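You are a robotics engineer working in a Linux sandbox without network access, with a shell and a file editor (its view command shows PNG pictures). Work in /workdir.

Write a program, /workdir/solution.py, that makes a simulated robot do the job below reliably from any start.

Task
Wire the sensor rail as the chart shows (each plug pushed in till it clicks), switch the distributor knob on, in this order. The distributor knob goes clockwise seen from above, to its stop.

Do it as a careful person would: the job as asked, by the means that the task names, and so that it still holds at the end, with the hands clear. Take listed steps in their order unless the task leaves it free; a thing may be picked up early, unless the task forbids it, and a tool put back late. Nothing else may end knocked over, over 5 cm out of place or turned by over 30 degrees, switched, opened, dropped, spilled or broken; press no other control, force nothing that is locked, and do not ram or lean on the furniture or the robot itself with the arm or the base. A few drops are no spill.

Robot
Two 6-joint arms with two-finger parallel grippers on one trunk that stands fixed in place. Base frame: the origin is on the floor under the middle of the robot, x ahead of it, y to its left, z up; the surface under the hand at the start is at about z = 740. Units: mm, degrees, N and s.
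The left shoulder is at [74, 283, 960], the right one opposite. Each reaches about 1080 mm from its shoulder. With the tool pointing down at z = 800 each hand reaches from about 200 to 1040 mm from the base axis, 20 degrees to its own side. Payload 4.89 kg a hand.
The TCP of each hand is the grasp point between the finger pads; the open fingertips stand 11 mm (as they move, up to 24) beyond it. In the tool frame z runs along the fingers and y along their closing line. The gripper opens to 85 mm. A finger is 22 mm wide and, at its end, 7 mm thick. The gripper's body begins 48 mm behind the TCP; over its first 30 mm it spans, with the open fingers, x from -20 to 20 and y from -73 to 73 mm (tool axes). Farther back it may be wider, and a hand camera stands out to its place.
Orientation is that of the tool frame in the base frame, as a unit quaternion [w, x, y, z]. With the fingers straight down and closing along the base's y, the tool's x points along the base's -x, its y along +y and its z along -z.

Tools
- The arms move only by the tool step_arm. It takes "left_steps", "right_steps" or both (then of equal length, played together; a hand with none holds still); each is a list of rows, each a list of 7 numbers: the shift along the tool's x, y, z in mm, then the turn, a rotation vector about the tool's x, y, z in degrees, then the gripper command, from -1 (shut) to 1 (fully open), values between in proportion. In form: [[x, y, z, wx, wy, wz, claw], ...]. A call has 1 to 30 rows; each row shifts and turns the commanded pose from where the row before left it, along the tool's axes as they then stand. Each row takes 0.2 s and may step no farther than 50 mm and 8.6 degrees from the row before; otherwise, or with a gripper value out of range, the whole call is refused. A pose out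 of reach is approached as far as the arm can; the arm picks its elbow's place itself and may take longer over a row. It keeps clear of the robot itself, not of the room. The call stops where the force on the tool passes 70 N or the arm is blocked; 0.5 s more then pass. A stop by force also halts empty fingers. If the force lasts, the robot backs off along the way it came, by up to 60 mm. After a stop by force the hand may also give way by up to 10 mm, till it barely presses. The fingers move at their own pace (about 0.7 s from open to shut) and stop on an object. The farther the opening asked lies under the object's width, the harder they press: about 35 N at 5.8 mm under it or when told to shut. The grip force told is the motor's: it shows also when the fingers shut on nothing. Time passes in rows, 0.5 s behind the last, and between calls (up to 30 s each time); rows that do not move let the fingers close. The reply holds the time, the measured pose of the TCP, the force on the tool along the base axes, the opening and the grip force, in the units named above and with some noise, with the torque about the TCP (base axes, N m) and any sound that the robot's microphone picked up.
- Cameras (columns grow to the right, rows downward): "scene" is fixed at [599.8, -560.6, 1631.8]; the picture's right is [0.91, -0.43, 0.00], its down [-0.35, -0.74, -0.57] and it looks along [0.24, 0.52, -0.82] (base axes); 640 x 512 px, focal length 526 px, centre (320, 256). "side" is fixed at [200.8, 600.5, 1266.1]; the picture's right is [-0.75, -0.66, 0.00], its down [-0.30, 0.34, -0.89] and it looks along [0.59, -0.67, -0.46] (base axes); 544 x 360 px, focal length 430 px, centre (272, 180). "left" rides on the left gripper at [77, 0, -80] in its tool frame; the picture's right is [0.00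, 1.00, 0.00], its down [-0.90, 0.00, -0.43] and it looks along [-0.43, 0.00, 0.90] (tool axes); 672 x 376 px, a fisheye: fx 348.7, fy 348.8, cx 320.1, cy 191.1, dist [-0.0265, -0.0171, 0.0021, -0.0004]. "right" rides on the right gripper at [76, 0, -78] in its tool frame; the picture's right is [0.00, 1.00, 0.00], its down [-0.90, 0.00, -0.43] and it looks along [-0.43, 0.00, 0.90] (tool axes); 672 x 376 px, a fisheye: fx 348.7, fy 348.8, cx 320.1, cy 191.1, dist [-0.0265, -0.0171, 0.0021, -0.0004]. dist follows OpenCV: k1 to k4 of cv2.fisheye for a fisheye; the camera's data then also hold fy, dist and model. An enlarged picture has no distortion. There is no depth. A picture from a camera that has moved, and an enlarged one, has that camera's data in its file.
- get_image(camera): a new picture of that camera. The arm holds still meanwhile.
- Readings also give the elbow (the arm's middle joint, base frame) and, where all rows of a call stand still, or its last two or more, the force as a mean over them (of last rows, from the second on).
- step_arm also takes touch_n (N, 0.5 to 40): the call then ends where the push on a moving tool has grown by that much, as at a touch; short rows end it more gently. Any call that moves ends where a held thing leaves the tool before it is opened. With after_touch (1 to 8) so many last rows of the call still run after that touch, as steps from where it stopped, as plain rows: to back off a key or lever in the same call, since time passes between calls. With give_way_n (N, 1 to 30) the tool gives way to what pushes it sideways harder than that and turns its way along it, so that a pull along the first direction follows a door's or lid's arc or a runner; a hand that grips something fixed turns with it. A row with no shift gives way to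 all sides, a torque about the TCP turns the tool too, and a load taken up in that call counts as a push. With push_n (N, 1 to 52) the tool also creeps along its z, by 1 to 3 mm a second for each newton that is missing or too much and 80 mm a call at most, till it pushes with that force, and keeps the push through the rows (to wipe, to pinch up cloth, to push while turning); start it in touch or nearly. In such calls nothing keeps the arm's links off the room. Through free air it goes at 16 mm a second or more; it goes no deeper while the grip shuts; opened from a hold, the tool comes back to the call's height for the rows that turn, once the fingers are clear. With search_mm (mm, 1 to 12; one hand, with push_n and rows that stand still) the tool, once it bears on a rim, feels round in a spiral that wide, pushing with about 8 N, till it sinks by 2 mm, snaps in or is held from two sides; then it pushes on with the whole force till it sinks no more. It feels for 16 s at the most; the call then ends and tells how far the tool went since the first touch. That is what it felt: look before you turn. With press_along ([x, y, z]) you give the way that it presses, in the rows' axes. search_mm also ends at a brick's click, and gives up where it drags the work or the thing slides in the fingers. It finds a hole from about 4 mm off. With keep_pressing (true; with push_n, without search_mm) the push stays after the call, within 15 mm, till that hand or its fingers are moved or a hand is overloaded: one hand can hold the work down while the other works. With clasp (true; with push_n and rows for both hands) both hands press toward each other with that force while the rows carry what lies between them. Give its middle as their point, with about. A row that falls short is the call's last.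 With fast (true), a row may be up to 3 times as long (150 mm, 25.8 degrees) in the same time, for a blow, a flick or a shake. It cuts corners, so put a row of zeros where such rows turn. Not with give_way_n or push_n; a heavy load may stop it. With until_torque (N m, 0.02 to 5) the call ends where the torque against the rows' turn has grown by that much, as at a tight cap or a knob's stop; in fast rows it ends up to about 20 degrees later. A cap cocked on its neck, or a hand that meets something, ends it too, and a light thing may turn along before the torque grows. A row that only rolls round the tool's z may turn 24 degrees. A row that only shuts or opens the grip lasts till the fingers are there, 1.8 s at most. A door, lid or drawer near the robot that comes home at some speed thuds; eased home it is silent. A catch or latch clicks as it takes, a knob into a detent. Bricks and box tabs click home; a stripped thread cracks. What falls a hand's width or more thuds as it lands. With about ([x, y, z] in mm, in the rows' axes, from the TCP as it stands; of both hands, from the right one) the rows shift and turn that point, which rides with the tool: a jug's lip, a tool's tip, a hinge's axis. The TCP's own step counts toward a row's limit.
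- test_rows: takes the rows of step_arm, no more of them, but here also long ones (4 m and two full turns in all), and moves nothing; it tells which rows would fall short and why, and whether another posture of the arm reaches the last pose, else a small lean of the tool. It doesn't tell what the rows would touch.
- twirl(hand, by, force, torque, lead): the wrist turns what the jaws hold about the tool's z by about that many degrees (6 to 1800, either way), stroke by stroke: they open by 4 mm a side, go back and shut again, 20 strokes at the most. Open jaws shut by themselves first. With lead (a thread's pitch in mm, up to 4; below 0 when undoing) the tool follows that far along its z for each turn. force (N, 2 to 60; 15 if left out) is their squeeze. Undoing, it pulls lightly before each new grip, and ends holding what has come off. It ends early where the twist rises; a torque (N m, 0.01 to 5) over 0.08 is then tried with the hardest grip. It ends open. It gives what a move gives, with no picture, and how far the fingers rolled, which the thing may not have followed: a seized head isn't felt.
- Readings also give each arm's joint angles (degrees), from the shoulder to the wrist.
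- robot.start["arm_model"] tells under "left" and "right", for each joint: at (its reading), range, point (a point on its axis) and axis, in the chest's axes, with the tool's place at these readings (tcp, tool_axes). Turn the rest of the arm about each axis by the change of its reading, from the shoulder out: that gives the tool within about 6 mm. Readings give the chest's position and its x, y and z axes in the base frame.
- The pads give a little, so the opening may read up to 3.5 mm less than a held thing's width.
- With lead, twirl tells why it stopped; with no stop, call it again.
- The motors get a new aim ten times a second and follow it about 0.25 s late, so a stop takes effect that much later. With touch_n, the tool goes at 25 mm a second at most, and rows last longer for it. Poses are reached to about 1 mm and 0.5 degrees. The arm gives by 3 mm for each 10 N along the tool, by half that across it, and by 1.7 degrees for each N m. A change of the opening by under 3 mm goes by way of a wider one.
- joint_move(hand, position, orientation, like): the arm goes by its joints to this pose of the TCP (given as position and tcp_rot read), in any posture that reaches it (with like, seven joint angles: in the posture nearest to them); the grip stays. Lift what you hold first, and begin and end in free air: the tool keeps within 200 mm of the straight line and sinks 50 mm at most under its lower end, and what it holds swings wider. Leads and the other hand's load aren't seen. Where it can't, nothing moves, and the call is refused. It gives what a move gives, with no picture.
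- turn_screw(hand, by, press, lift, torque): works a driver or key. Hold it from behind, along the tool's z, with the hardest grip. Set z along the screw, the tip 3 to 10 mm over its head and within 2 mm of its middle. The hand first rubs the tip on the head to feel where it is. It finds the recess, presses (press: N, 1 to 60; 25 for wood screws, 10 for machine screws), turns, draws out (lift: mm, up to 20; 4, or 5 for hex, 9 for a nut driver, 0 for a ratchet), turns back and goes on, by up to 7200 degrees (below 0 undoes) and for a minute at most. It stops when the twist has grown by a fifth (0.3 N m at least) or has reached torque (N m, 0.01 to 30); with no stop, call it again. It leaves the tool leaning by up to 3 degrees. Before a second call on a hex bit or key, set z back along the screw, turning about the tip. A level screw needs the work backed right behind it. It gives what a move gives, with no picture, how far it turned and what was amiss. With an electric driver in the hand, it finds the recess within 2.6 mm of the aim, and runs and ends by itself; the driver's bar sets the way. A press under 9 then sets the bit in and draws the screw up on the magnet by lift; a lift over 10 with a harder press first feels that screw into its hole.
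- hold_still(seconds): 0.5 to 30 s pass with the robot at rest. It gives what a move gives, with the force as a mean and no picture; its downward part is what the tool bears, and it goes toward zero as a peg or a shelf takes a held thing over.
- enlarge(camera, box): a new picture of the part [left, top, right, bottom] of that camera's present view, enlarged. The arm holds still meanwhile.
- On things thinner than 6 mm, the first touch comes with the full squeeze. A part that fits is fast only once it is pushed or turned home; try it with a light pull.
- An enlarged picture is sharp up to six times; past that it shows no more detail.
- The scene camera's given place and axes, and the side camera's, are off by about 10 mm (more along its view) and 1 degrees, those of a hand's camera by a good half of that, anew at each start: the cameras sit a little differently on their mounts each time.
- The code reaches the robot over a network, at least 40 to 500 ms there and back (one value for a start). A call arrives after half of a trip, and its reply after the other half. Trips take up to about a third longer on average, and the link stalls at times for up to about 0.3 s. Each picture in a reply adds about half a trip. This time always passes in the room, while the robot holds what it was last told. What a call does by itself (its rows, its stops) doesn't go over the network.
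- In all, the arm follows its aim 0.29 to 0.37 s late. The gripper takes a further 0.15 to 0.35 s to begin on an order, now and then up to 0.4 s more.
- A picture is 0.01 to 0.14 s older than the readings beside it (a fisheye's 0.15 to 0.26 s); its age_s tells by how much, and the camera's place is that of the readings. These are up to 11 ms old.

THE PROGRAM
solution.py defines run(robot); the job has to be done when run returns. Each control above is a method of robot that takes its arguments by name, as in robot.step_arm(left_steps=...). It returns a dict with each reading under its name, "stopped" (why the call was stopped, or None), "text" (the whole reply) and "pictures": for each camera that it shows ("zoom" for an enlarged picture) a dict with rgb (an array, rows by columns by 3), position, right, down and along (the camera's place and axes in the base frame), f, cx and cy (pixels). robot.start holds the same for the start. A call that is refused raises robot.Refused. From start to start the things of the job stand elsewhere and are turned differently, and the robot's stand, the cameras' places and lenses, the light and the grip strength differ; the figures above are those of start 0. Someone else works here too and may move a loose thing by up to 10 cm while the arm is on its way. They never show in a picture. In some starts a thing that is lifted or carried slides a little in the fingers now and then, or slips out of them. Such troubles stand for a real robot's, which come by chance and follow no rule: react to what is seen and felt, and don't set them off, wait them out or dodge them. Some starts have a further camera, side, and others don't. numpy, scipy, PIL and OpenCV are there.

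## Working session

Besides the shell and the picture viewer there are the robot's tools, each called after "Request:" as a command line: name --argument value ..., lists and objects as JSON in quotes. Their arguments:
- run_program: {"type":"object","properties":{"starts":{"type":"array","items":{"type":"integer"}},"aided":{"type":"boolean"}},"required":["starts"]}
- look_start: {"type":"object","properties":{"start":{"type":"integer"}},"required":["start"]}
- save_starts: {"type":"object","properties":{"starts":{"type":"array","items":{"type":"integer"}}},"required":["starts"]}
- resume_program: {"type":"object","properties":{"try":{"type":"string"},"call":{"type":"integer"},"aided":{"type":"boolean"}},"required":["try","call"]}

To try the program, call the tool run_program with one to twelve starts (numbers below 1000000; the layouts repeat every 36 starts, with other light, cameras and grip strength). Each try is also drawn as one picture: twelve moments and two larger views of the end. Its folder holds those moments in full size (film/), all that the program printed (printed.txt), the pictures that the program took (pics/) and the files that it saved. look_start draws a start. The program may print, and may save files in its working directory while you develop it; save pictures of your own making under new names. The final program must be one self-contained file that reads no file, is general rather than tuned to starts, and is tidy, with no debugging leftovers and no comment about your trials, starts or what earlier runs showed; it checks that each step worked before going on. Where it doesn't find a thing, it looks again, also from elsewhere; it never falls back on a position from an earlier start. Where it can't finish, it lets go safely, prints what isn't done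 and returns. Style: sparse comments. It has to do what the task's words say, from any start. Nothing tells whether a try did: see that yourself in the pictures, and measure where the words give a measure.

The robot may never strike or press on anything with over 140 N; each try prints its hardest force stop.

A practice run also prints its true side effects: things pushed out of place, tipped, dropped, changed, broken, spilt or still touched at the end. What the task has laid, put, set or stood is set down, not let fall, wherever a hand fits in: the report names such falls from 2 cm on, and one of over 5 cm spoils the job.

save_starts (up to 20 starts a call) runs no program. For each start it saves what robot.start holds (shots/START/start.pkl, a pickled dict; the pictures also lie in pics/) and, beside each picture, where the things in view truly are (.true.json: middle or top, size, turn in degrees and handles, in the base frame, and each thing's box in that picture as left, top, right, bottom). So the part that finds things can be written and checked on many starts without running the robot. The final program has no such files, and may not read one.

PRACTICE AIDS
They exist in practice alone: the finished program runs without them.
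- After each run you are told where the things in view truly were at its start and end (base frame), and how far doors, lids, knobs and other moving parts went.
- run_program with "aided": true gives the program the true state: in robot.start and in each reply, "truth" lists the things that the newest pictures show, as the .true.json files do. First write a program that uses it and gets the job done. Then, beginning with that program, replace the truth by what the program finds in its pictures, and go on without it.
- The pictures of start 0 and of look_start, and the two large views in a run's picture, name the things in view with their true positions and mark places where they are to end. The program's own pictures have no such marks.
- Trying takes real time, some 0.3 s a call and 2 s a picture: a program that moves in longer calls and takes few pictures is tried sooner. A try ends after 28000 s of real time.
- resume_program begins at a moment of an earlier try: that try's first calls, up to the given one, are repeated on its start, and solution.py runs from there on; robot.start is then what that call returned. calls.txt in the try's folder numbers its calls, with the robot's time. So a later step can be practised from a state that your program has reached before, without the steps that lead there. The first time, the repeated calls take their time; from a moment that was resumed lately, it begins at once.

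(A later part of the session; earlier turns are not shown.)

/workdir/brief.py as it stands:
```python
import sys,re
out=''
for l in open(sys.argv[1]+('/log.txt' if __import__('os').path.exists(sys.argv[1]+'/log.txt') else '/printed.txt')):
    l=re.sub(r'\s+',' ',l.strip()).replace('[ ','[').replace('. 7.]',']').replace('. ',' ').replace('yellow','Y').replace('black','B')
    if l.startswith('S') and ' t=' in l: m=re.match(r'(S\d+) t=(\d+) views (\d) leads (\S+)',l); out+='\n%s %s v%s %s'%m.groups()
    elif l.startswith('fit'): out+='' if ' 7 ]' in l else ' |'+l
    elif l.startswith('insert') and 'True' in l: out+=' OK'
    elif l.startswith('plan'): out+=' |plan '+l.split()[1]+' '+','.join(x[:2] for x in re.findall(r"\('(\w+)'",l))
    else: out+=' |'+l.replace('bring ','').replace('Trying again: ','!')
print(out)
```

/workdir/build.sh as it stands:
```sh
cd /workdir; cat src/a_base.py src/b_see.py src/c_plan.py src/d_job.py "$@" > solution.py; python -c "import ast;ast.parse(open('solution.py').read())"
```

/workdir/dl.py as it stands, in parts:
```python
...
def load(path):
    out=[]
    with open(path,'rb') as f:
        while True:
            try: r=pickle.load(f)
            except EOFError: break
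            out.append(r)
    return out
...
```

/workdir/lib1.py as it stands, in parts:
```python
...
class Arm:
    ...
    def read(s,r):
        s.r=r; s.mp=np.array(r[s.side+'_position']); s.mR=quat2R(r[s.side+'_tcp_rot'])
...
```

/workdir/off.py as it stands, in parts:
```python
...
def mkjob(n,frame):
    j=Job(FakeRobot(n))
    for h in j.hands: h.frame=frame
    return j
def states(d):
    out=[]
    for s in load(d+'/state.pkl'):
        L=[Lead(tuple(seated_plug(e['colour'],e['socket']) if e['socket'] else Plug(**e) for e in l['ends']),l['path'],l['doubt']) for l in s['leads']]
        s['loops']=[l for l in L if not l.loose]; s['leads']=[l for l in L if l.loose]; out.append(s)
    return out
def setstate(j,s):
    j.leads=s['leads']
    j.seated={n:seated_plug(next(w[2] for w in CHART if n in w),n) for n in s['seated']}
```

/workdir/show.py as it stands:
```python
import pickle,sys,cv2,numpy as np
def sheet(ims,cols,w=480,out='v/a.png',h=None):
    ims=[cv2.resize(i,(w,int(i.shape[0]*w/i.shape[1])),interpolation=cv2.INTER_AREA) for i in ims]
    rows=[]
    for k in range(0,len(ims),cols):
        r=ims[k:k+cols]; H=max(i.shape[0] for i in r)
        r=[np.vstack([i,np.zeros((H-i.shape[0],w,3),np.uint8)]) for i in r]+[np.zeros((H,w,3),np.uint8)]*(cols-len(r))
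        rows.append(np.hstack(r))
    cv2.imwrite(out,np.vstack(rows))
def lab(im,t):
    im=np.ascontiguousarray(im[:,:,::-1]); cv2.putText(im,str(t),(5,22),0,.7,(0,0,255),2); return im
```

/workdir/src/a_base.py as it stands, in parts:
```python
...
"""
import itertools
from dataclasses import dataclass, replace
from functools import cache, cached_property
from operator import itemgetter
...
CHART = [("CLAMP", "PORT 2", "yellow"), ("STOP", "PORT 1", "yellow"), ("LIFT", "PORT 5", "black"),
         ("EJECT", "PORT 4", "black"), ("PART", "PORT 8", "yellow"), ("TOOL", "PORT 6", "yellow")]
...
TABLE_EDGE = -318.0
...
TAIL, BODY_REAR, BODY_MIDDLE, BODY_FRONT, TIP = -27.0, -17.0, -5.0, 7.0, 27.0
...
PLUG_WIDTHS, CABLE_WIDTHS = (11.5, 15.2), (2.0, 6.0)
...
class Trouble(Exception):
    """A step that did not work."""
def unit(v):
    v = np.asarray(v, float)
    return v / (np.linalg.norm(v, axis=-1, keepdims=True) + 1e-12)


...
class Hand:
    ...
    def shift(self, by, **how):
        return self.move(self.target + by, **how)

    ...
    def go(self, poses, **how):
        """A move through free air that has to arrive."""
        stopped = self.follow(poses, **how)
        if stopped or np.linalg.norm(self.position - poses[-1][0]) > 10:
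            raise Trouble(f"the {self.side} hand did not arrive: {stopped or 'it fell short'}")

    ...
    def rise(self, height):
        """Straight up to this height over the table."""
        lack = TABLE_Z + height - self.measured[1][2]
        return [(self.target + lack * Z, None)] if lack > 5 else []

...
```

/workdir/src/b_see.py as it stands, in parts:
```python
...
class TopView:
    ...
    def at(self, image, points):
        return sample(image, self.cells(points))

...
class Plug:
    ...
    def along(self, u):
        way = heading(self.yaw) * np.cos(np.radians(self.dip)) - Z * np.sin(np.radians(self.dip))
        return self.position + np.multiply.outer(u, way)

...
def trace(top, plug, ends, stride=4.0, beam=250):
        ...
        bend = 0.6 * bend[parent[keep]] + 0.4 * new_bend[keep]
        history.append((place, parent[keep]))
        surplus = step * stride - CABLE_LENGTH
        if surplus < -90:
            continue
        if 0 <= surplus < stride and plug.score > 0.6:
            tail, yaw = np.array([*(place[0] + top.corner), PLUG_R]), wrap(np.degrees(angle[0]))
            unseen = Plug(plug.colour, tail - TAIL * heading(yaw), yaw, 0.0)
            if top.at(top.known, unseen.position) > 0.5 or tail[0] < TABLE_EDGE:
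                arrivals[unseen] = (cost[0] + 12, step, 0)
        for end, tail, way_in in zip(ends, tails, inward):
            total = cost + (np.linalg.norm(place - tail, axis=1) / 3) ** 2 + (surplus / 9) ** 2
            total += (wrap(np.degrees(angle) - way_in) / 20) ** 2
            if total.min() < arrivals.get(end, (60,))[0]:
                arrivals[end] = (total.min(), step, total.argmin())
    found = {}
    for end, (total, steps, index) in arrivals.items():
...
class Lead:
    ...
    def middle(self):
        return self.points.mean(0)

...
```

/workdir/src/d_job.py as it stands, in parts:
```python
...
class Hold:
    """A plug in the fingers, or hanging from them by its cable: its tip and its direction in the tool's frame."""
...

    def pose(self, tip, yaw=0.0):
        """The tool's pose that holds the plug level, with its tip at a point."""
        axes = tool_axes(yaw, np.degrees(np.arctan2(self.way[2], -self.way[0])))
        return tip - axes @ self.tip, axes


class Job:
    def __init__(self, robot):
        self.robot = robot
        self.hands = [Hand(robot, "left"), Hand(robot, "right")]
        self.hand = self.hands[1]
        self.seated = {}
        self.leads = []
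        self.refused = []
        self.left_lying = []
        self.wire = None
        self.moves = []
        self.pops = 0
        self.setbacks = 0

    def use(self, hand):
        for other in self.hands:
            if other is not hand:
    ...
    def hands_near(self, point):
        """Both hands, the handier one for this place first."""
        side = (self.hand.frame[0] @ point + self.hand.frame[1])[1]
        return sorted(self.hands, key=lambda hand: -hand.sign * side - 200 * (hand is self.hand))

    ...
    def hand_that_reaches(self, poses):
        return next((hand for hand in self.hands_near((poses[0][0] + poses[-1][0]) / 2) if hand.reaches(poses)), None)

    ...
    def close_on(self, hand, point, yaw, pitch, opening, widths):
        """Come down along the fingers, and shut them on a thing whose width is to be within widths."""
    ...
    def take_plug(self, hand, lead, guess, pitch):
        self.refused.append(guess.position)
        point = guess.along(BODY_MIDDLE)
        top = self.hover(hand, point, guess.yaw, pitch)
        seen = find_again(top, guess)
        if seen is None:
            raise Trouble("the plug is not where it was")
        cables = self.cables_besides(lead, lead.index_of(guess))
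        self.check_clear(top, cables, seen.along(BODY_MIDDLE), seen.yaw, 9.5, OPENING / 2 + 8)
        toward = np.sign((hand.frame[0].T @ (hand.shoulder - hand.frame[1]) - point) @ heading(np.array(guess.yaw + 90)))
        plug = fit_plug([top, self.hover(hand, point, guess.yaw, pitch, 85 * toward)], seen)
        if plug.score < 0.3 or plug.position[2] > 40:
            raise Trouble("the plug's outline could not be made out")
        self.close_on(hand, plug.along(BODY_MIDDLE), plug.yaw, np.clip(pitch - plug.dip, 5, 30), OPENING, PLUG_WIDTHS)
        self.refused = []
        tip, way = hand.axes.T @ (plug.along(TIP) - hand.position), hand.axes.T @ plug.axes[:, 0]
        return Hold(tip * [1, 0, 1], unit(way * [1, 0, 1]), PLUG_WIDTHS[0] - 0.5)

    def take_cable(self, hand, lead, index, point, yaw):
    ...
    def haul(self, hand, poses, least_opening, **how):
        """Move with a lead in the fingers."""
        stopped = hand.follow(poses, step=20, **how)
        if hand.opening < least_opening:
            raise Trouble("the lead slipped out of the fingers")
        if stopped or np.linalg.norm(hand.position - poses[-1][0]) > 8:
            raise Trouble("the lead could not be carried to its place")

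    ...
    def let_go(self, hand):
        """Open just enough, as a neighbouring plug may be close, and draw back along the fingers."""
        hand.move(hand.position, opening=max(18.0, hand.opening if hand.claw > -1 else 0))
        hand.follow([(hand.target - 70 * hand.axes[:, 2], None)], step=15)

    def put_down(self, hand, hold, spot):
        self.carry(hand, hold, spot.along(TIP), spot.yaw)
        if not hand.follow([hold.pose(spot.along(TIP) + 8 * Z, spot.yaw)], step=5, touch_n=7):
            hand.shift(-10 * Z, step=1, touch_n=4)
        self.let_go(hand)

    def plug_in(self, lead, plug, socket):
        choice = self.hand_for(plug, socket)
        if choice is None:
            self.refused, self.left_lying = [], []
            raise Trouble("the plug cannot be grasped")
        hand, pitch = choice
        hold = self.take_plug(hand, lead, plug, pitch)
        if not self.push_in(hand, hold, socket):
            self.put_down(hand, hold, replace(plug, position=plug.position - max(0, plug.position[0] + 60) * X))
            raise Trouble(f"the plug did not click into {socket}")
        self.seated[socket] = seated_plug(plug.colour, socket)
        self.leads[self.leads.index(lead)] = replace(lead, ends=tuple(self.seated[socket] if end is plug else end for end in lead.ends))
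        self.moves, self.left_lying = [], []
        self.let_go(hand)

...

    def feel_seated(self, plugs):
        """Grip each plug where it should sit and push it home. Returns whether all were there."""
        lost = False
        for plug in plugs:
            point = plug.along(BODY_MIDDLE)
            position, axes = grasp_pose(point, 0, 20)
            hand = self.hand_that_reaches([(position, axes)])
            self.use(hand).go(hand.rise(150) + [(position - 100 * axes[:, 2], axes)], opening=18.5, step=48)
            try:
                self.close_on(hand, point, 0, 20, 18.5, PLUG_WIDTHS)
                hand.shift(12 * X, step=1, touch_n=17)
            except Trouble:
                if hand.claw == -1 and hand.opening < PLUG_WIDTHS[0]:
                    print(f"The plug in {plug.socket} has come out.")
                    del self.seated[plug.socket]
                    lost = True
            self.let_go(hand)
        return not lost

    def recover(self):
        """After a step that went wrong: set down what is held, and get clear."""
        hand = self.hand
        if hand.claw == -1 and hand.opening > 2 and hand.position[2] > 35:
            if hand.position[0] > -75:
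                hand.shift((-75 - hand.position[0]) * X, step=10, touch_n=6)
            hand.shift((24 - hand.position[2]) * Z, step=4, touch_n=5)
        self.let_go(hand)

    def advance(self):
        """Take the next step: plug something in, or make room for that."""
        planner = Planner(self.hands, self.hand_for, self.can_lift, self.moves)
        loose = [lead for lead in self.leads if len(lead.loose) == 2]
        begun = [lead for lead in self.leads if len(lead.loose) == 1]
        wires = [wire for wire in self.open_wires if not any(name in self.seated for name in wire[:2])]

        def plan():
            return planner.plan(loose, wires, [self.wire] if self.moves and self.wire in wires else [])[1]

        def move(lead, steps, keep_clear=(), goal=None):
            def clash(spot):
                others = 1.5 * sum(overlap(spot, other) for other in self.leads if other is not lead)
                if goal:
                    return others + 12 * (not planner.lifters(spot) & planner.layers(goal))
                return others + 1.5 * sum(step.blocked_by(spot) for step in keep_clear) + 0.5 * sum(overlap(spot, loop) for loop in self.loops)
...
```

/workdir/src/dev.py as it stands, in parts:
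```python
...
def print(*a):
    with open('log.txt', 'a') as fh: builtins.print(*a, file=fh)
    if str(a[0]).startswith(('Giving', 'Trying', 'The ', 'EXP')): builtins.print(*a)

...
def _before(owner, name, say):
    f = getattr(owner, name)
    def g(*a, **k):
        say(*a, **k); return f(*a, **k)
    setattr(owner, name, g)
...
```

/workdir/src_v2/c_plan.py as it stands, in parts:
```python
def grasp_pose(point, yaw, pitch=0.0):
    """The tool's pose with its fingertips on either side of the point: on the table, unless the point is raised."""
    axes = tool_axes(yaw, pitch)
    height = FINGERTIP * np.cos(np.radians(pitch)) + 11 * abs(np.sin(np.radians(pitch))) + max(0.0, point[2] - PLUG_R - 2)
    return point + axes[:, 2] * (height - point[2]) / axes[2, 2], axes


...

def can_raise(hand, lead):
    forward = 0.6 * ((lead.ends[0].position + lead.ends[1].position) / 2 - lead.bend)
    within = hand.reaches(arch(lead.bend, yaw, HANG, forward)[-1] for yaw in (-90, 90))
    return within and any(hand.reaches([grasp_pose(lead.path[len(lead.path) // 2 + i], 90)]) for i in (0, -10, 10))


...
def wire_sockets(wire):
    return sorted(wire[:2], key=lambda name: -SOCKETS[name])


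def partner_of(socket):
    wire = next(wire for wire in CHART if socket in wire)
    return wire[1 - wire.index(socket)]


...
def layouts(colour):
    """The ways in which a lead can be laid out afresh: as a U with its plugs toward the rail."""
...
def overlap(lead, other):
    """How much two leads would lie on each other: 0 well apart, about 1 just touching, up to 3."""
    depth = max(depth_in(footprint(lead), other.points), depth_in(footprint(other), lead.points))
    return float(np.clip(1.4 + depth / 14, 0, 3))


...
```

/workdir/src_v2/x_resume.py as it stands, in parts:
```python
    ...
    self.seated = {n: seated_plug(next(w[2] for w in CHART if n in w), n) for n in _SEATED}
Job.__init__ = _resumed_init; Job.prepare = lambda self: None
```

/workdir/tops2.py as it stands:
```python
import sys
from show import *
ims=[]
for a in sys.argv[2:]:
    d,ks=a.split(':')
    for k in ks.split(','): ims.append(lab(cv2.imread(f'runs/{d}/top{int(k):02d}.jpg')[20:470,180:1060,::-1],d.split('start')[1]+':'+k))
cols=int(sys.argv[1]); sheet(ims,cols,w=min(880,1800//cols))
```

View /workdir/v/a.png

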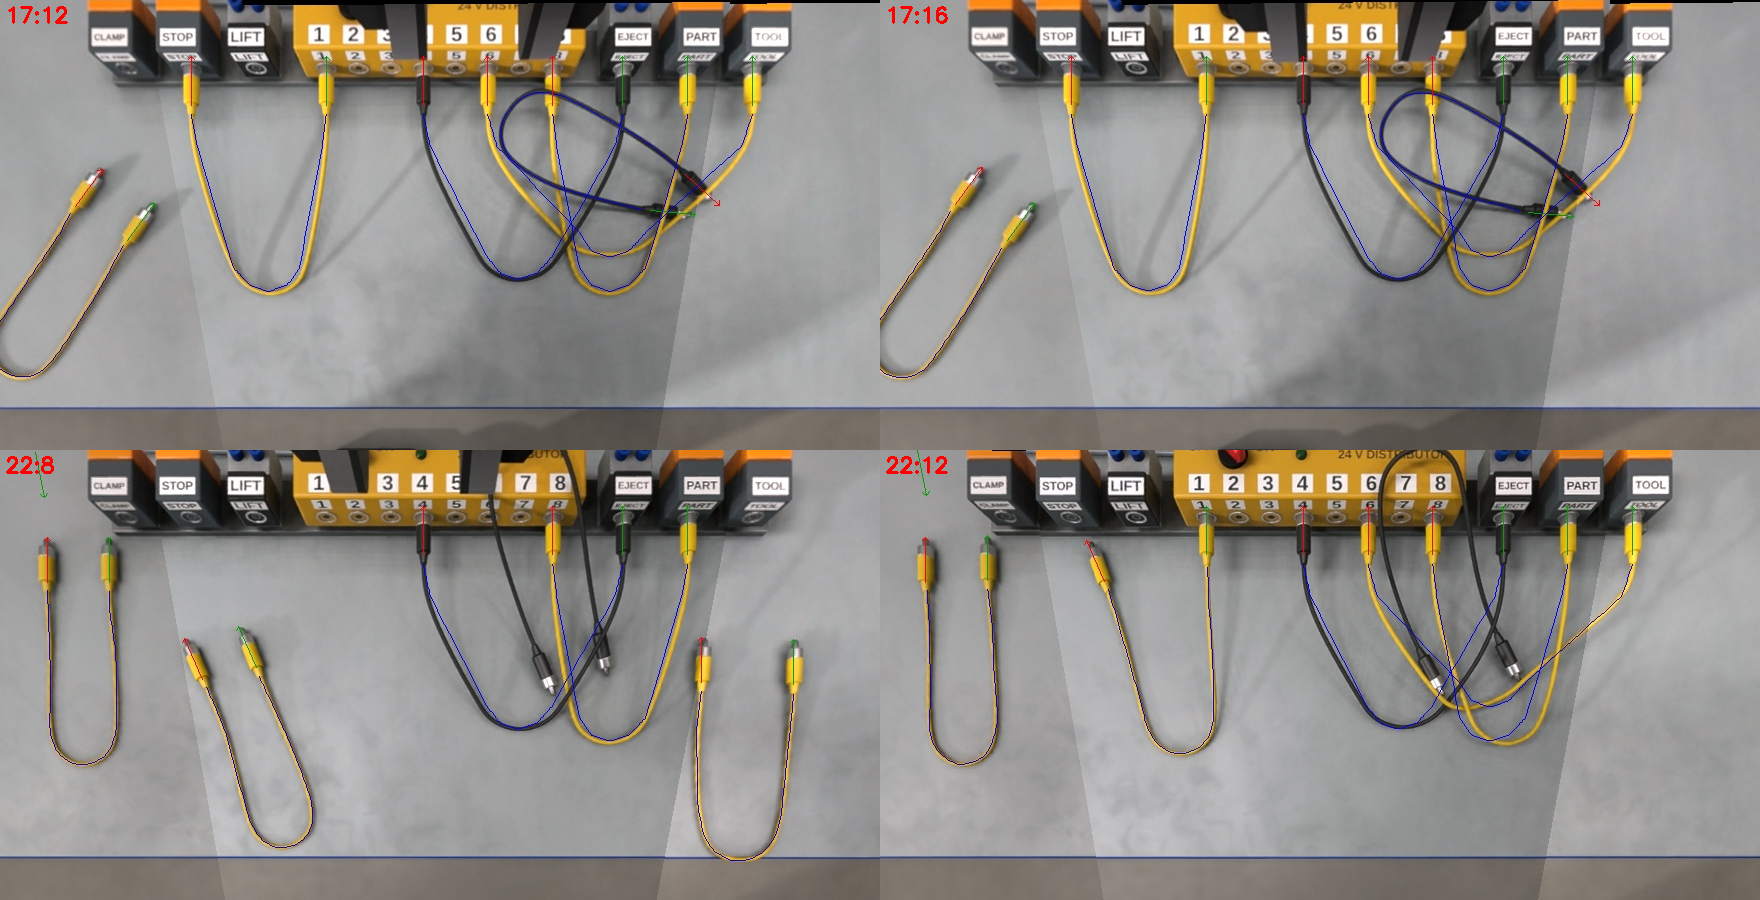

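```bash
cd /workdir && rm -rf src_v3 && cp -r src src_v3 && python - <<'E'
import re
p='src/d_job.py'; s=open(p).read()
old=s[s.index('    def feel_seated(self, plugs):'):s.index('    def recover(self):')]
new='''    def take_seated(self, hand, plug):
        point = plug.along(BODY_MIDDLE)
        position, axes = grasp_pose(point, 0, 20)
        self.use(hand).go(hand.rise(150) + [(position - 100 * axes[:, 2], axes)], opening=18.5, step=48)
        try:
            self.close_on(hand, point, 0, 20, 18.5, PLUG_WIDTHS)
        finally:
            if hand.claw == -1 and hand.opening < PLUG_WIDTHS[0]:
                print(f"The plug in {plug.socket} has come out.")
                del self.seated[plug.socket]

    def feel_seated(self, plugs):
        """Grip each plug where it should sit and push it home. Returns whether all were there."""
        for plug in plugs:
            pose = grasp_pose(plug.along(BODY_MIDDLE), 0, 20)
            hand = self.hand_that_reaches([pose]) or self.hands_near(plug.position)[0]
            with suppress(Trouble):
                self.take_seated(hand, plug)
                hand.shift(12 * X, step=1, touch_n=17)
            self.let_go(hand)
        return all(plug.socket in self.seated for plug in plugs)

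    def start_over(self, plug):
        """Pull out the plug of a half-wired lead, hoist the lead by it, and lay it out in the open."""
        others = [lead for lead in self.leads + self.loops if plug not in lead.ends]
        position, axes = grasp_pose(plug.along(BODY_MIDDLE), 0, 20)
        hold = Hold.of(plug, position, axes)
        k = wire_sockets(wire_at(plug.socket)).index(plug.socket)
        for spot in sorted(layouts(plug.colour), key=lambda spot: sum(overlap(spot, other) for other in others)
                           + np.linalg.norm(spot.middle - plug.position) / 600):
            poses = [hold.pose(tip) for tip in hoisting(plug, spot, k)]
            if hand := self.hand_that_reaches([(position, axes), *poses]):
                break
        else:
            raise Trouble("the lead cannot be taken out again")
        self.take_seated(hand, plug)
        mark = len(hand.heard)
        stopped = hand.shift(-30 * X, step=2, touch_n=25)
        hand.heard = hand.heard[:mark]
        if stopped:
            raise Trouble(f"the plug did not come out of {plug.socket}")
        del self.seated[plug.socket]
        self.haul(hand, poses, hold.least_opening, touch_n=7)
        self.put_down(hand, hold, spot.ends[k])

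'''
s=s.replace(old,new)
s=s.replace('''    def pose(self, tip, yaw=0.0):
        """The tool's pose that holds''','''    @classmethod
    def of(cls, plug, position, axes):
        tip, way = axes.T @ (plug.along(TIP) - position), axes.T @ plug.axes[:, 0]
        return cls(tip * [1, 0, 1], unit(way * [1, 0, 1]), PLUG_WIDTHS[0] - 0.5)

    def pose(self, tip, yaw=0.0):
        """The tool's pose that holds''')
s=s.replace('''        tip, way = hand.axes.T @ (plug.along(TIP) - hand.position), hand.axes.T @ plug.axes[:, 0]
        return Hold(tip * [1, 0, 1], unit(way * [1, 0, 1]), PLUG_WIDTHS[0] - 0.5)
''','''        return Hold.of(plug, hand.position, hand.axes)
''')
s=s.replace('''        self.setbacks = 0

    def use''','''        self.setbacks = 0
        self.stalled = 0

    def use''')
s=s.replace("self.moves, self.left_lying = [], []\n        self.let_go(hand)","self.moves, self.left_lying, self.stalled = [], [], 0\n        self.let_go(hand)")
s=s.replace('''        """Take the next step: plug something in, or make room for that."""
''','''        """Take the next step: plug something in, or make room for that."""
        lone = [plug for name, plug in self.seated.items() if partner_of(name) not in self.seated]
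        self.stalled += 1
        if lone and self.stalled > 6:
            self.stalled = 0
            return self.start_over(lone[0])
''')
open(p,'w').write(s)
p='src/c_plan.py'; s=open(p).read()
s=s.replace('''def partner_of(socket):
    wire = next(wire for wire in CHART if socket in wire)
    return wire[1 - wire.index(socket)]
''','''def wire_at(socket):
    return next(wire for wire in CHART if socket in wire)


def partner_of(socket):
    return next(name for name in wire_at(socket)[:2] if name != socket)
''')
s=s.replace('''def can_raise(hand, lead):''','''def hoisting(plug, spot, k):
    """The way of a plug's tip that hoists its lead and lays that out on a spot, the other plug first."""
    near, far = spot.ends[k].position, spot.ends[1 - k].position
    up = [plug.position + rise for rise in ([-50, 0, 30], [-90, 0, 250], [-70, 0, 440])]
    down = [far + rise for rise in ([110, 0, 475], [110, 0, 410], [70, 0, 360], [-10, 0, 290], [-70, 0, 220])]
    return up + down + [(near + far) / 2 + [-70, 0, 160], near + [-20, 0, 100]]


def can_raise(hand, lead):''')
open(p,'w').write(s)
p='src/a_base.py'; s=open(p).read()
s=s.replace("import itertools\nfrom dataclasses","import itertools\nfrom contextlib import suppress\nfrom dataclasses")
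open(p,'w').write(s)
p='src/b_see.py'; s=open(p).read()
s=s.replace("if top.at(top.known, unseen.position) > 0.5 or tail[0] < TABLE_EDGE:","if top.at(top.known, unseen.position) > 0.5 and tail[0] < 30 or tail[0] < TABLE_EDGE:")
open(p,'w').write(s)
p='src/dev.py'; s=open(p).read()
s+='''_before(Job, 'start_over', lambda s, p: print("EXP start over", p.socket))
'''
open(p,'w').write(s)
E
cat > t28.py <<'E'
from off import *
for d,n in (('runs/021_start21',18),('runs/020_start120',3),('runs/019_start23',9)):
    S=states(d); L=load(d+'/log.pkl'); j=mkjob(int(d.split('start')[1]),L[-1]['frame']); setstate(j,S[n])
    lone=[p for name,p in j.seated.items() if partner_of(name) not in j.seated][0]
    def ts(hand,plug):
        import sys; f=sys._getframe(1).f_locals; print(d,plug.socket,hand.side,f['spot'].middle.round(),[round(overlap(f['spot'],o),1) for o in f['others']]); raise Trouble('x')
    j.take_seated=ts
    try: j.start_over(lone)
    except Trouble as e: print(e)
E
python t28.py; python mkresume.py runs/021_start21 18; grep -n -E "\b(89[0-9]|90[0-9])\.[0-9]" runs/021_start21/calls.txt | cut -c1-100
```

```text
runs/021_start21 PORT 2 left [-178.  300.    4.] [0.0, 0.0, 0.0, 0.0, 0.0]
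x
runs/020_start120 LIFT left [-178.  480.    4.] [0.0, 0.0, 0.0, 0.0, 0.0]
x
runs/019_start23 PORT 1 left [-178.  360.    4.] [0.0, 0.0, 0.0, 0.0, 0.0]
x
908.5 ['375 908.5 s step_arm\n', '376 908.6 s enlarge\n', '377 908.7 s enlarge\n']
367:367 892.1 s step_arm
368:368 893.1 s step_arm
369:369 894.0 s step_arm
370:370 895.0 s step_arm
371:371 896.2 s step_arm
372:372 902.0 s step_arm
373:373 903.9 s step_arm
374:374 905.7 s step_arm
375:375 908.5 s step_arm
376:376 908.6 s enlarge
377:377 908.7 s enlarge
378:378 908.9 s enlarge
```

```bash
cd /workdir && sed -i 's/^Job.__init__ = _resumed_init/_ri = _resumed_init\ndef _resumed_init2(self, robot): _ri(self, robot); self.stalled = 6\nJob.__init__ = _resumed_init2/' mkresume.py && python mkresume.py runs/021_start21 18 && ./build.sh src/dev.py src/x_resume.py
```

```text
908.5 ['375 908.5 s step_arm\n', '376 908.6 s enlarge\n', '377 908.7 s enlarge\n']
```

Request:
resume_program --try "021_start21" --call 374 --aided true

```text
start 21: the program ran to its end; ended at 1820 s after 381 calls; force stops 0; side effects: none; picture: runs/022_start21/film.png
truly, at the start (base frame, mm): yellow lead middle [591.0, 21.0, 744.0]; yellow plug middle [705.0, 83.0, 747.0], turned -75.0 degrees; yellow plug middle [703.0, 22.0, 747.0], turned -70.0 degrees; yellow lead middle [528.0, -210.0, 743.0]; yellow plug middle [630.0, -145.0, 747.0], turned 101.0 degrees; yellow plug middle [649.0, -204.0, 747.0], turned -71.0 degrees; black lead middle [620.0, -63.0, 744.0]; black plug middle [739.0, -82.0, 747.0], turned 68.0 degrees; black plug middle [717.0, -139.0, 747.0], turned 65.0 degrees; black lead middle [574.0, -499.0, 743.0]; black plug middle [660.0, -413.0, 747.0], turned 99.0 degrees; black plug middle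 [692.0, -466.0, 747.0], turned -42.0 degrees; yellow lead middle [637.0, 251.0, 743.0]; yellow plug middle [749.0, 201.0, 747.0], turned 30.0 degrees; yellow plug middle [710.0, 153.0, 747.0], turned -111.0 degrees; yellow lead middle [565.0, -354.0, 743.0]
truly, at the end (base frame, mm): yellow lead middle [659.0, 16.0, 763.0]; yellow plug middle [773.0, 80.0, 785.0], turned -88.0 degrees; yellow plug middle [773.0, -45.0, 785.0], turned -68.0 degrees; yellow lead middle [673.0, -317.0, 769.0]; yellow plug middle [773.0, -195.0, 785.0], turned -89.0 degrees; yellow plug middle [772.0, -440.0, 784.0], turned -68.0 degrees; black lead middle [663.0, -73.0, 767.0]; black plug middle [773.0, 19.0, 785.0], turned -23.0 degrees; black plug middle [773.0, -165.0, 785.0], turned 84.0 degrees; black lead middle [664.0, -229.0, 766.0]; black plug middle [773.0, -135.0, 785.0], turned -89.0 degrees; black plug middle [773.0, -320.0, 785.0], turned 84.0 degrees; yellow lead middle [668.0, 32.0, 768.0]; yellow plug middle [773.0, 140.0, 785.0], turned -89.0 degrees; yellow plug middle [773.0, -75.0, 785.0], turned -91.0 degrees; yellow lead middle [659.0, -319.0, 762.0]
EXP start over PORT 2
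The plug in PORT 2 has come out.
Trying again: the fingers closed to 0.0 mm.
The plug in PORT 6 has come out.
The plug in EJECT has come out.
The plug in PORT 4 has come out.
The plug in PORT 5 has come out.
The plug in LIFT has come out.
The plug in STOP has come out.
Trying again: the plug is not where it was.
The rail is wired and the distributor is on.
```

```bash
cd /workdir && python brief.py runs/022_start21 | cut -c1-400; head -30 runs/022_start21/trace.txt | cut -c1-200
```

```text
S0 904 v1 1/1 |EXP start over PORT 2 |The plug in PORT 2 has come out. |!the fingers closed to 0.0 mm.
S1 937 v1 1/1 |plan 1.42 CL |relay Y [-108 162.] at 28 -> [-317 298.]
S2 990 v1 1/1 |plan 1.35 CL |relay Y [-212 272.] at 0 -> [-287 318.]
S3 1048 v1 1/1 |plan 0.29 CL |plug Y [-98 284] 12 -> PORT 2 OK
S4 1097 v1 1/1 |plug Y [-89 331] 60 -> CLAMP OK |feel ['PORT 6', 'EJECT', 'PORT 4', 'PORT 5', 'LIFT', 'STOP'] |The plug in PORT 6 has come out. |The plug in EJECT has come out. |The plug in PORT 4 has come out. |The plug in PORT 5 has come out. |The plug in LIFT has come out. |The plug in STOP has come out.
S5 1233 v1 4/4 |plug Y [-85 232] 36 -> STOP OK
S6 1278 v1 3/3 |plug Y [-157 -15] 72 -> PORT 6 OK
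S7 1327 v1 2/2 |plan 4.18 LI,EJ |relay B [-114 78.] at 44 -> [-317 18.]
S8 1378 v1 2/2 |plan 3.68 LI,EJ |plug B [-90 -20] -24 -> LIFT OK
S9 1424 v1 2/2 |plug B [-159 -90] -72 -> PORT 5 OK
S10 1472 v1 1/1 |plan 2.88 EJ |relay B [-182 -330.] at 0 -> [-317 18.]
S11 1527 v1 1/1 |plan 3.11 EJ |relay B [-212 36.] at 0 -> [-317 -2.]
S12 1577 v1 1/1 |plan 2.14 EJ |plug B [-132 -83] -12 -> EJECT |!the plug is not where it was.
S13 1591 v1 1/1 |plan 3.26 EJ |relay B [-222 -13.] at 0 -> [-317 -22.]
S14 1641 v1 1/1 |plan 3.26 EJ |relay B [-213 -25.] at 0 -> [-287 18.]
S15 1691 v1 1/1 |plan 1.65 EJ |plug B [-102 -36] 0 -> EJECT OK
S16 1741 v1 1/1 |plug B [-101 69] 36 -> PORT 4 |fit [-102.7 67.2 8.2] 39 8 0.56 OK |lamp 0.4 |lamp 2.8 |The rail is wired and the distributor is on.
2 901.5 l withdraw<park [379.4, 679.6, 1130.2] F [0.6, -0.6, -0.4] o 85.1 0.0
3 904.3 r view_from<_dev_vf [586.4, -152.5, 1216.0] F [-0.3, 0.4, 0.1] o 17.7 0.1
7 912.1 r withdraw<park [380.0, -677.7, 1129.8] F [-0.7, -0.4, 0.2] o 17.7 0.0
8 916.7 l take_seated<start_over [726.0, -75.6, 892.3] F [-0.3, -0.2, 0.0] o 18.5 0.2
9 918.1 l close_on<take_seated [739.1, -76.1, 858.6] F [0.3, 0.3, 0.1] o 18.5 0.1
10 919.0 l trim<close_on [740.2, -75.7, 859.5] F [-0.5, -0.4, -1.0] o 18.5 0.0
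11 922.2 l close_on<take_seated [759.4, -76.1, 807.1] F [0.1, 0.1, -1.1] o 18.5 0.0
12 924.4 l close_on<take_seated [762.3, -75.1, 801.5] F [0.2, -0.4, 0.1] o 18.5 0.3
13 925.8 l grip<close_on [762.3, -75.1, 801.6] F [0.3, 0.2, -0.3] o 0.0 25.4
14 927.1 l let_go<recover [762.3, -75.1, 801.6] F [-0.1, -0.2, -0.3] o 17.9 0.1
15 928.9 l let_go<recover [738.3, -74.6, 867.3] F [1.2, -0.2, -1.0] o 17.9 0.0
16 933.7 l withdraw<park [379.7, 683.2, 1126.9] F [0.7, 0.9, 0.0] o 17.9 0.0
17 937.1 r view_from<_dev_vf [584.8, -153.0, 1214.3] F [-0.1, 0.6, 0.9] o 17.7 0.1
21 947.2 r hover<take_cable [627.6, -77.8, 863.8] F [0.1, -0.1, -0.3] o 21.5 0.1
23 949.8 r close_on<take_cable [587.6, -25.4, 825.9] F [-0.8, -0.1, -0.5] o 15.5 0.0
24 950.8 r trim<close_on [586.0, -25.8, 826.3] F [0.4, -0.3, 0.2] o 15.5 0.1
25 954.0 r close_on<take_cable [584.9, -24.9, 768.2] F [0.9, 0.6, 0.2] o 15.5 0.0
26 956.5 r close_on<take_cable [586.5, -25.4, 764.3] F [-1.0, -0.1, 1.4] o 15.5 0.1 stopped in row 8 (right hand): the force on the tool changed by as much as was asked; the commanded pose now l
27 957.9 r grip<close_on [586.5, -25.4, 764.3] F [-0.2, 0.7, -0.6] o 2.8 30.5
28 971.3 r haul<lay_out [585.0, -25.8, 1081.2] F [0.4, -0.4, -0.8] o 2.8 30.8
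29 974.9 r haul<lay_out [719.9, 146.0, 1082.5] F [-0.2, -0.4, -0.3] o 2.8 30.3
30 981.1 r haul<lay_out [482.6, 147.2, 776.5] F [0.5, 0.0, 0.7] o 2.8 30.6
31 983.0 r lay_out<advance [482.5, 147.1, 765.5] F [-0.7, -0.8, -0.2] o 2.8 30.4
32 984.4 r let_go<lay_out [482.6, 147.0, 766.5] F [0.0, 2.1, 2.9] o 17.9 0.0
33 986.2 r let_go<lay_out [463.4, 145.6, 831.5] F [0.6, 0.2, 0.9] o 17.9 0.1
34 989.9 r view_from<_dev_vf [583.9, -149.7, 1214.4] F [0.0, 0.9, 0.1] o 17.9 0.1
38 998.7 r withdraw<park [377.9, -679.6, 1130.1] F [-0.4, -0.3, -0.2] o 17.9 0.0
39 1002.2 l hover<take_cable [523.1, 232.6, 867.9] F [-0.3, 0.6, 0.0] o 21.9 0.0
41 1004.3 l close_on<take_cable [482.8, 173.0, 823.6] F [-0.4, 0.2, 0.1] o 16.0 0.0
42 1005.2 l trim<close_on [485.0, 172.4, 824.6] F [-0.5, 0.9, -0.4] o 16.0 0.1
```

View /workdir/runs/022_start21/film.png

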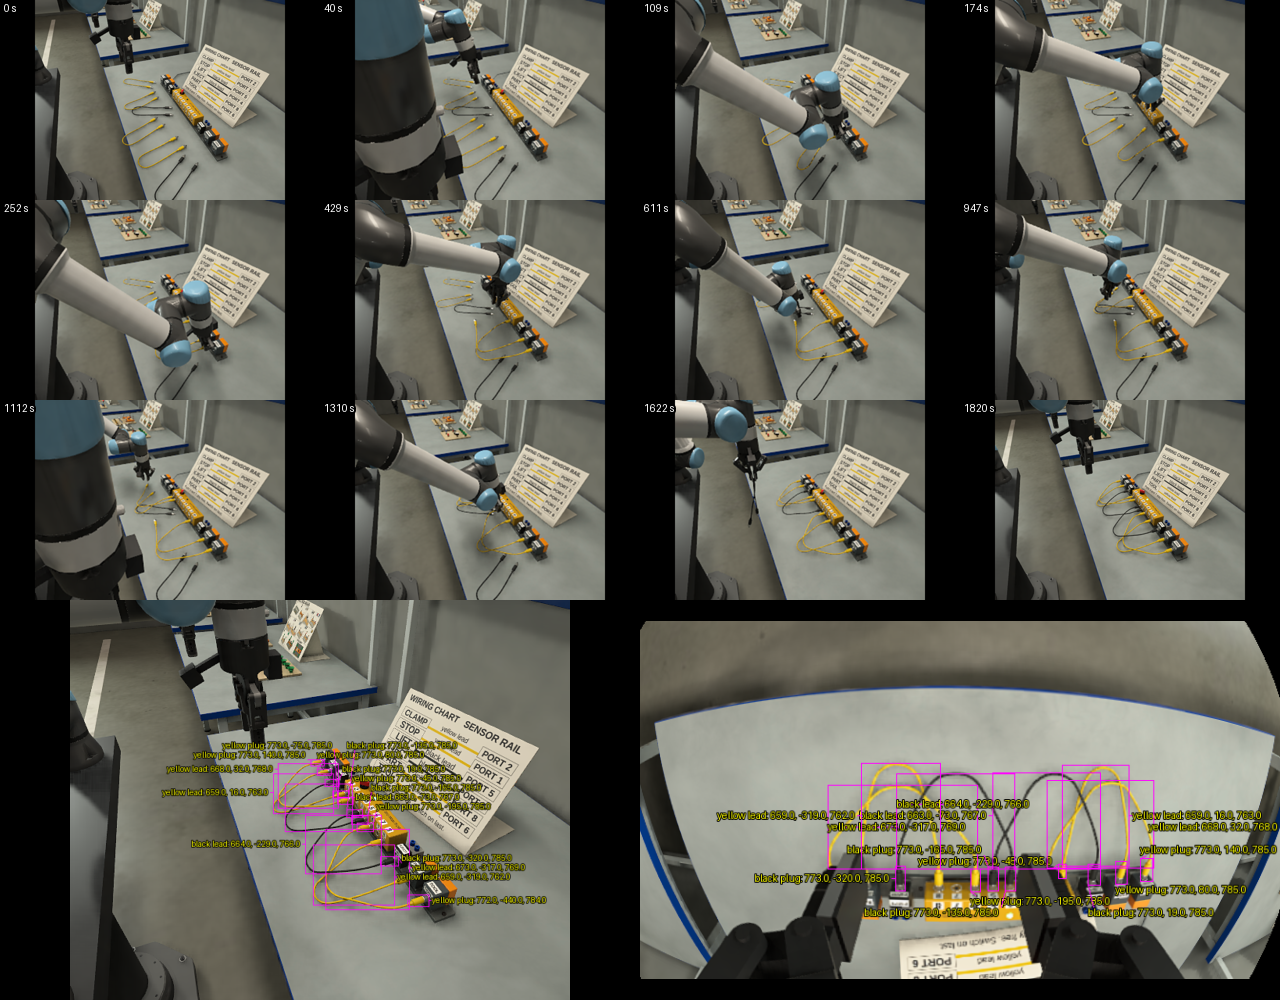

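```bash
cd /workdir && cat > src/x_over.py <<'E'

_adv = Job.advance
_DONE = set()
def _over_adv(self):
    lone = [name for name in self.seated if partner_of(name) not in self.seated]
    n = len(self.seated) // 2
    if lone and n in (0, 3, 5) and n not in _DONE:
        _DONE.add(n); self.stalled = 6
    return _adv(self)
Job.advance = _over_adv
E
./build.sh src/dev.py src/x_over.py
```

```text
(no output)
```

Request:
run_program --starts '[21,25]' --aided true

```text
start 21: the program ran to its end; ended at 1455 s after 506 calls; force stops 0; side effects: none; picture: runs/023_start21/film.png
truly, at the start (base frame, mm): yellow lead middle [591.0, 21.0, 744.0]; yellow plug middle [705.0, 83.0, 747.0], turned -75.0 degrees; yellow plug middle [703.0, 22.0, 747.0], turned -70.0 degrees; yellow lead middle [528.0, -210.0, 743.0]; yellow plug middle [630.0, -145.0, 747.0], turned 101.0 degrees; yellow plug middle [649.0, -204.0, 747.0], turned -71.0 degrees; black lead middle [620.0, -63.0, 744.0]; black plug middle [739.0, -82.0, 747.0], turned 68.0 degrees; black plug middle [717.0, -139.0, 747.0], turned 65.0 degrees; black lead middle [574.0, -499.0, 743.0]; black plug middle [660.0, -413.0, 747.0], turned 99.0 degrees; black plug middle [692.0, -466.0, 747.0], turned -42.0 degrees; yellow lead middle [637.0, 251.0, 743.0]; yellow plug middle [749.0, 201.0, 747.0], turned 30.0 degrees; yellow plug middle [710.0, 153.0, 747.0], turned -111.0 degrees; yellow lead middle [565.0, -354.0, 743.0]
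truly, at the end (base frame, mm): yellow lead middle [659.0, 18.0, 763.0]; yellow plug middle [773.0, 80.0, 785.0], turned -89.0 degrees; yellow plug middle [773.0, -44.0, 785.0], turned 60.0 degrees; yellow lead middle [659.0, -319.0, 764.0]; yellow plug middle [773.0, -255.0, 785.0], turned -90.0 degrees; yellow plug middle [773.0, -380.0, 785.0], turned 68.0 degrees; black lead middle [665.0, -228.0, 763.0]; black plug middle [773.0, -135.0, 785.0], turned -90.0 degrees; black plug middle [773.0, -320.0, 785.0], turned 78.0 degrees; black lead middle [665.0, -70.0, 763.0]; black plug middle [773.0, 20.0, 785.0], turned -60.0 degrees; black plug middle [773.0, -165.0, 785.0], turned 90.0 degrees; yellow lead middle [668.0, 30.0, 768.0]; yellow plug middle [773.0, 140.0, 785.0], turned -91.0 degrees; yellow plug middle [773.0, -75.0, 785.0], turned -88.0 degrees; yellow lead middle [675.0, -319.0, 763.0]
EXP start over PART
EXP start over PORT 5
EXP start over PORT 2
The rail is wired and the distributor is on.

start 25: the program ran to its end; ended at 1407 s after 482 calls; force stops 0; side effects: none; picture: runs/023_start25/film.png
truly, at the start (base frame, mm): yellow lead middle [707.0, 91.0, 743.0]; yellow plug middle [814.0, 149.0, 747.0], turned 83.0 degrees; yellow plug middle [829.0, 88.0, 747.0], turned -58.0 degrees; yellow lead middle [740.0, -141.0, 743.0]; yellow plug middle [837.0, -67.0, 747.0], turned 90.0 degrees; yellow plug middle [861.0, -124.0, 747.0], turned -48.0 degrees; black lead middle [665.0, -11.0, 743.0]; black plug middle [777.0, 37.0, 747.0], turned 77.0 degrees; black plug middle [787.0, -25.0, 747.0], turned -63.0 degrees; black lead middle [733.0, -368.0, 743.0]; black plug middle [845.0, -320.0, 747.0], turned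 77.0 degrees; black plug middle [854.0, -381.0, 747.0], turned -63.0 degrees; yellow lead middle [678.0, 272.0, 743.0]; yellow plug middle [798.0, 290.0, 747.0], turned 63.0 degrees; yellow plug middle [791.0, 228.0, 747.0], turned -78.0 degrees; yellow lead middle [641.0, -217.0, 743.0]
truly, at the end (base frame, mm): yellow lead middle [760.0, 122.0, 763.0]; yellow plug middle [873.0, 180.0, 785.0], turned -88.0 degrees; yellow plug middle [873.0, 55.0, 785.0], turned 87.0 degrees; yellow lead middle [760.0, -217.0, 763.0]; yellow plug middle [873.0, -155.0, 785.0], turned -93.0 degrees; yellow plug middle [873.0, -280.0, 785.0], turned 86.0 degrees; black lead middle [765.0, 27.0, 762.0]; black plug middle [873.0, 120.0, 785.0], turned -85.0 degrees; black plug middle [873.0, -65.0, 785.0], turned -86.0 degrees; black lead middle [765.0, -127.0, 763.0]; black plug middle [873.0, -35.0, 785.0], turned -77.0 degrees; black plug middle [873.0, -220.0, 785.0], turned 89.0 degrees; yellow lead middle [769.0, 130.0, 764.0]; yellow plug middle [873.0, 240.0, 785.0], turned -91.0 degrees; yellow plug middle [873.0, 25.0, 785.0], turned 39.0 degrees; yellow lead middle [775.0, -216.0, 763.0]
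EXP start over PORT 1
EXP start over TOOL
EXP start over PORT 8
The rail is wired and the distributor is on.
```

```bash
cd /workdir; for d in 023_start21 023_start25; do python brief.py runs/$d | grep -A2 "start over" | cut -c1-170; done
```

```text
S1 121 v1 6/6 |EXP start over PART |down [-96 -206] 0
S2 205 v1 6/6 |plan 7.66 TO,PA,EJ,LI,ST,CL |relay B [-187 -333.] at 0 -> [-287 -362.]
S3 264 v1 6/6 |plan 6.4 TO,PA,EJ,LI,ST,CL |plug Y [-98 -206] 12 -> TOOL OK
--
S13 788 v1 3/3 |EXP start over PORT 5 |down [-96 34] 0
S14 873 v1 3/3 |plan 2.95 LI,ST,CL |relay B [-203 65.] at 0 -> [-317 78.]
S15 928 v1 3/3 |plan 1.98 LI,ST,CL |plug B [-126 117] 0 -> LIFT OK
--
S21 1220 v1 1/1 |EXP start over PORT 2 |down [-96 254] 0
S22 1318 v1 1/1 |plan 1.08 CL |plug Y [-94 256] 12 -> PORT 2 |fit [-95.9 255.5 8.2] 7 3 0.82 OK
S23 1366 v1 1/1 |plug Y [-162 359] 84 -> CLAMP OK |lamp 0.44 |lamp 2.65 |The rail is wired and the distributor is on.
S1 119 v1 6/6 |EXP start over PORT 1 |down [-96 154] 0
S2 234 v3 6/6 |plan 6.55 ST,LI,CL,EJ,TO,PA |relay Y [-223 175.] at 0 -> [-287 178.]
S3 291 v1 6/6 |plan 5.53 ST,LI,CL,EJ,TO,PA |plug Y [-94 140] 12 -> PORT 1 OK
--
S12 777 v1 3/3 |EXP start over TOOL |down [-96 -306] 0
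S13 860 v1 3/3 |plan 1.84 CL,TO,PA |plug Y [-98 277] -12 -> PORT 2 OK
S14 921 v1 3/3 |plug Y [-66 316] 48 -> CLAMP OK
--
S18 1118 v1 1/1 |EXP start over PORT 8 |down [-96 -314] 0
S19 1208 v1 1/1 |plan 1.3 PA |relay Y [-218 -352.] at 0 -> [-317 -342.]
S20 1259 v1 1/1 |plan 0.29 PA |plug Y [-132 -295] -12 -> PORT 8 OK
```

```bash
cd /workdir && python tops2.py 2 023_start21:2,14,22 023_start25:2,13,19
```

```text
(no output)
```

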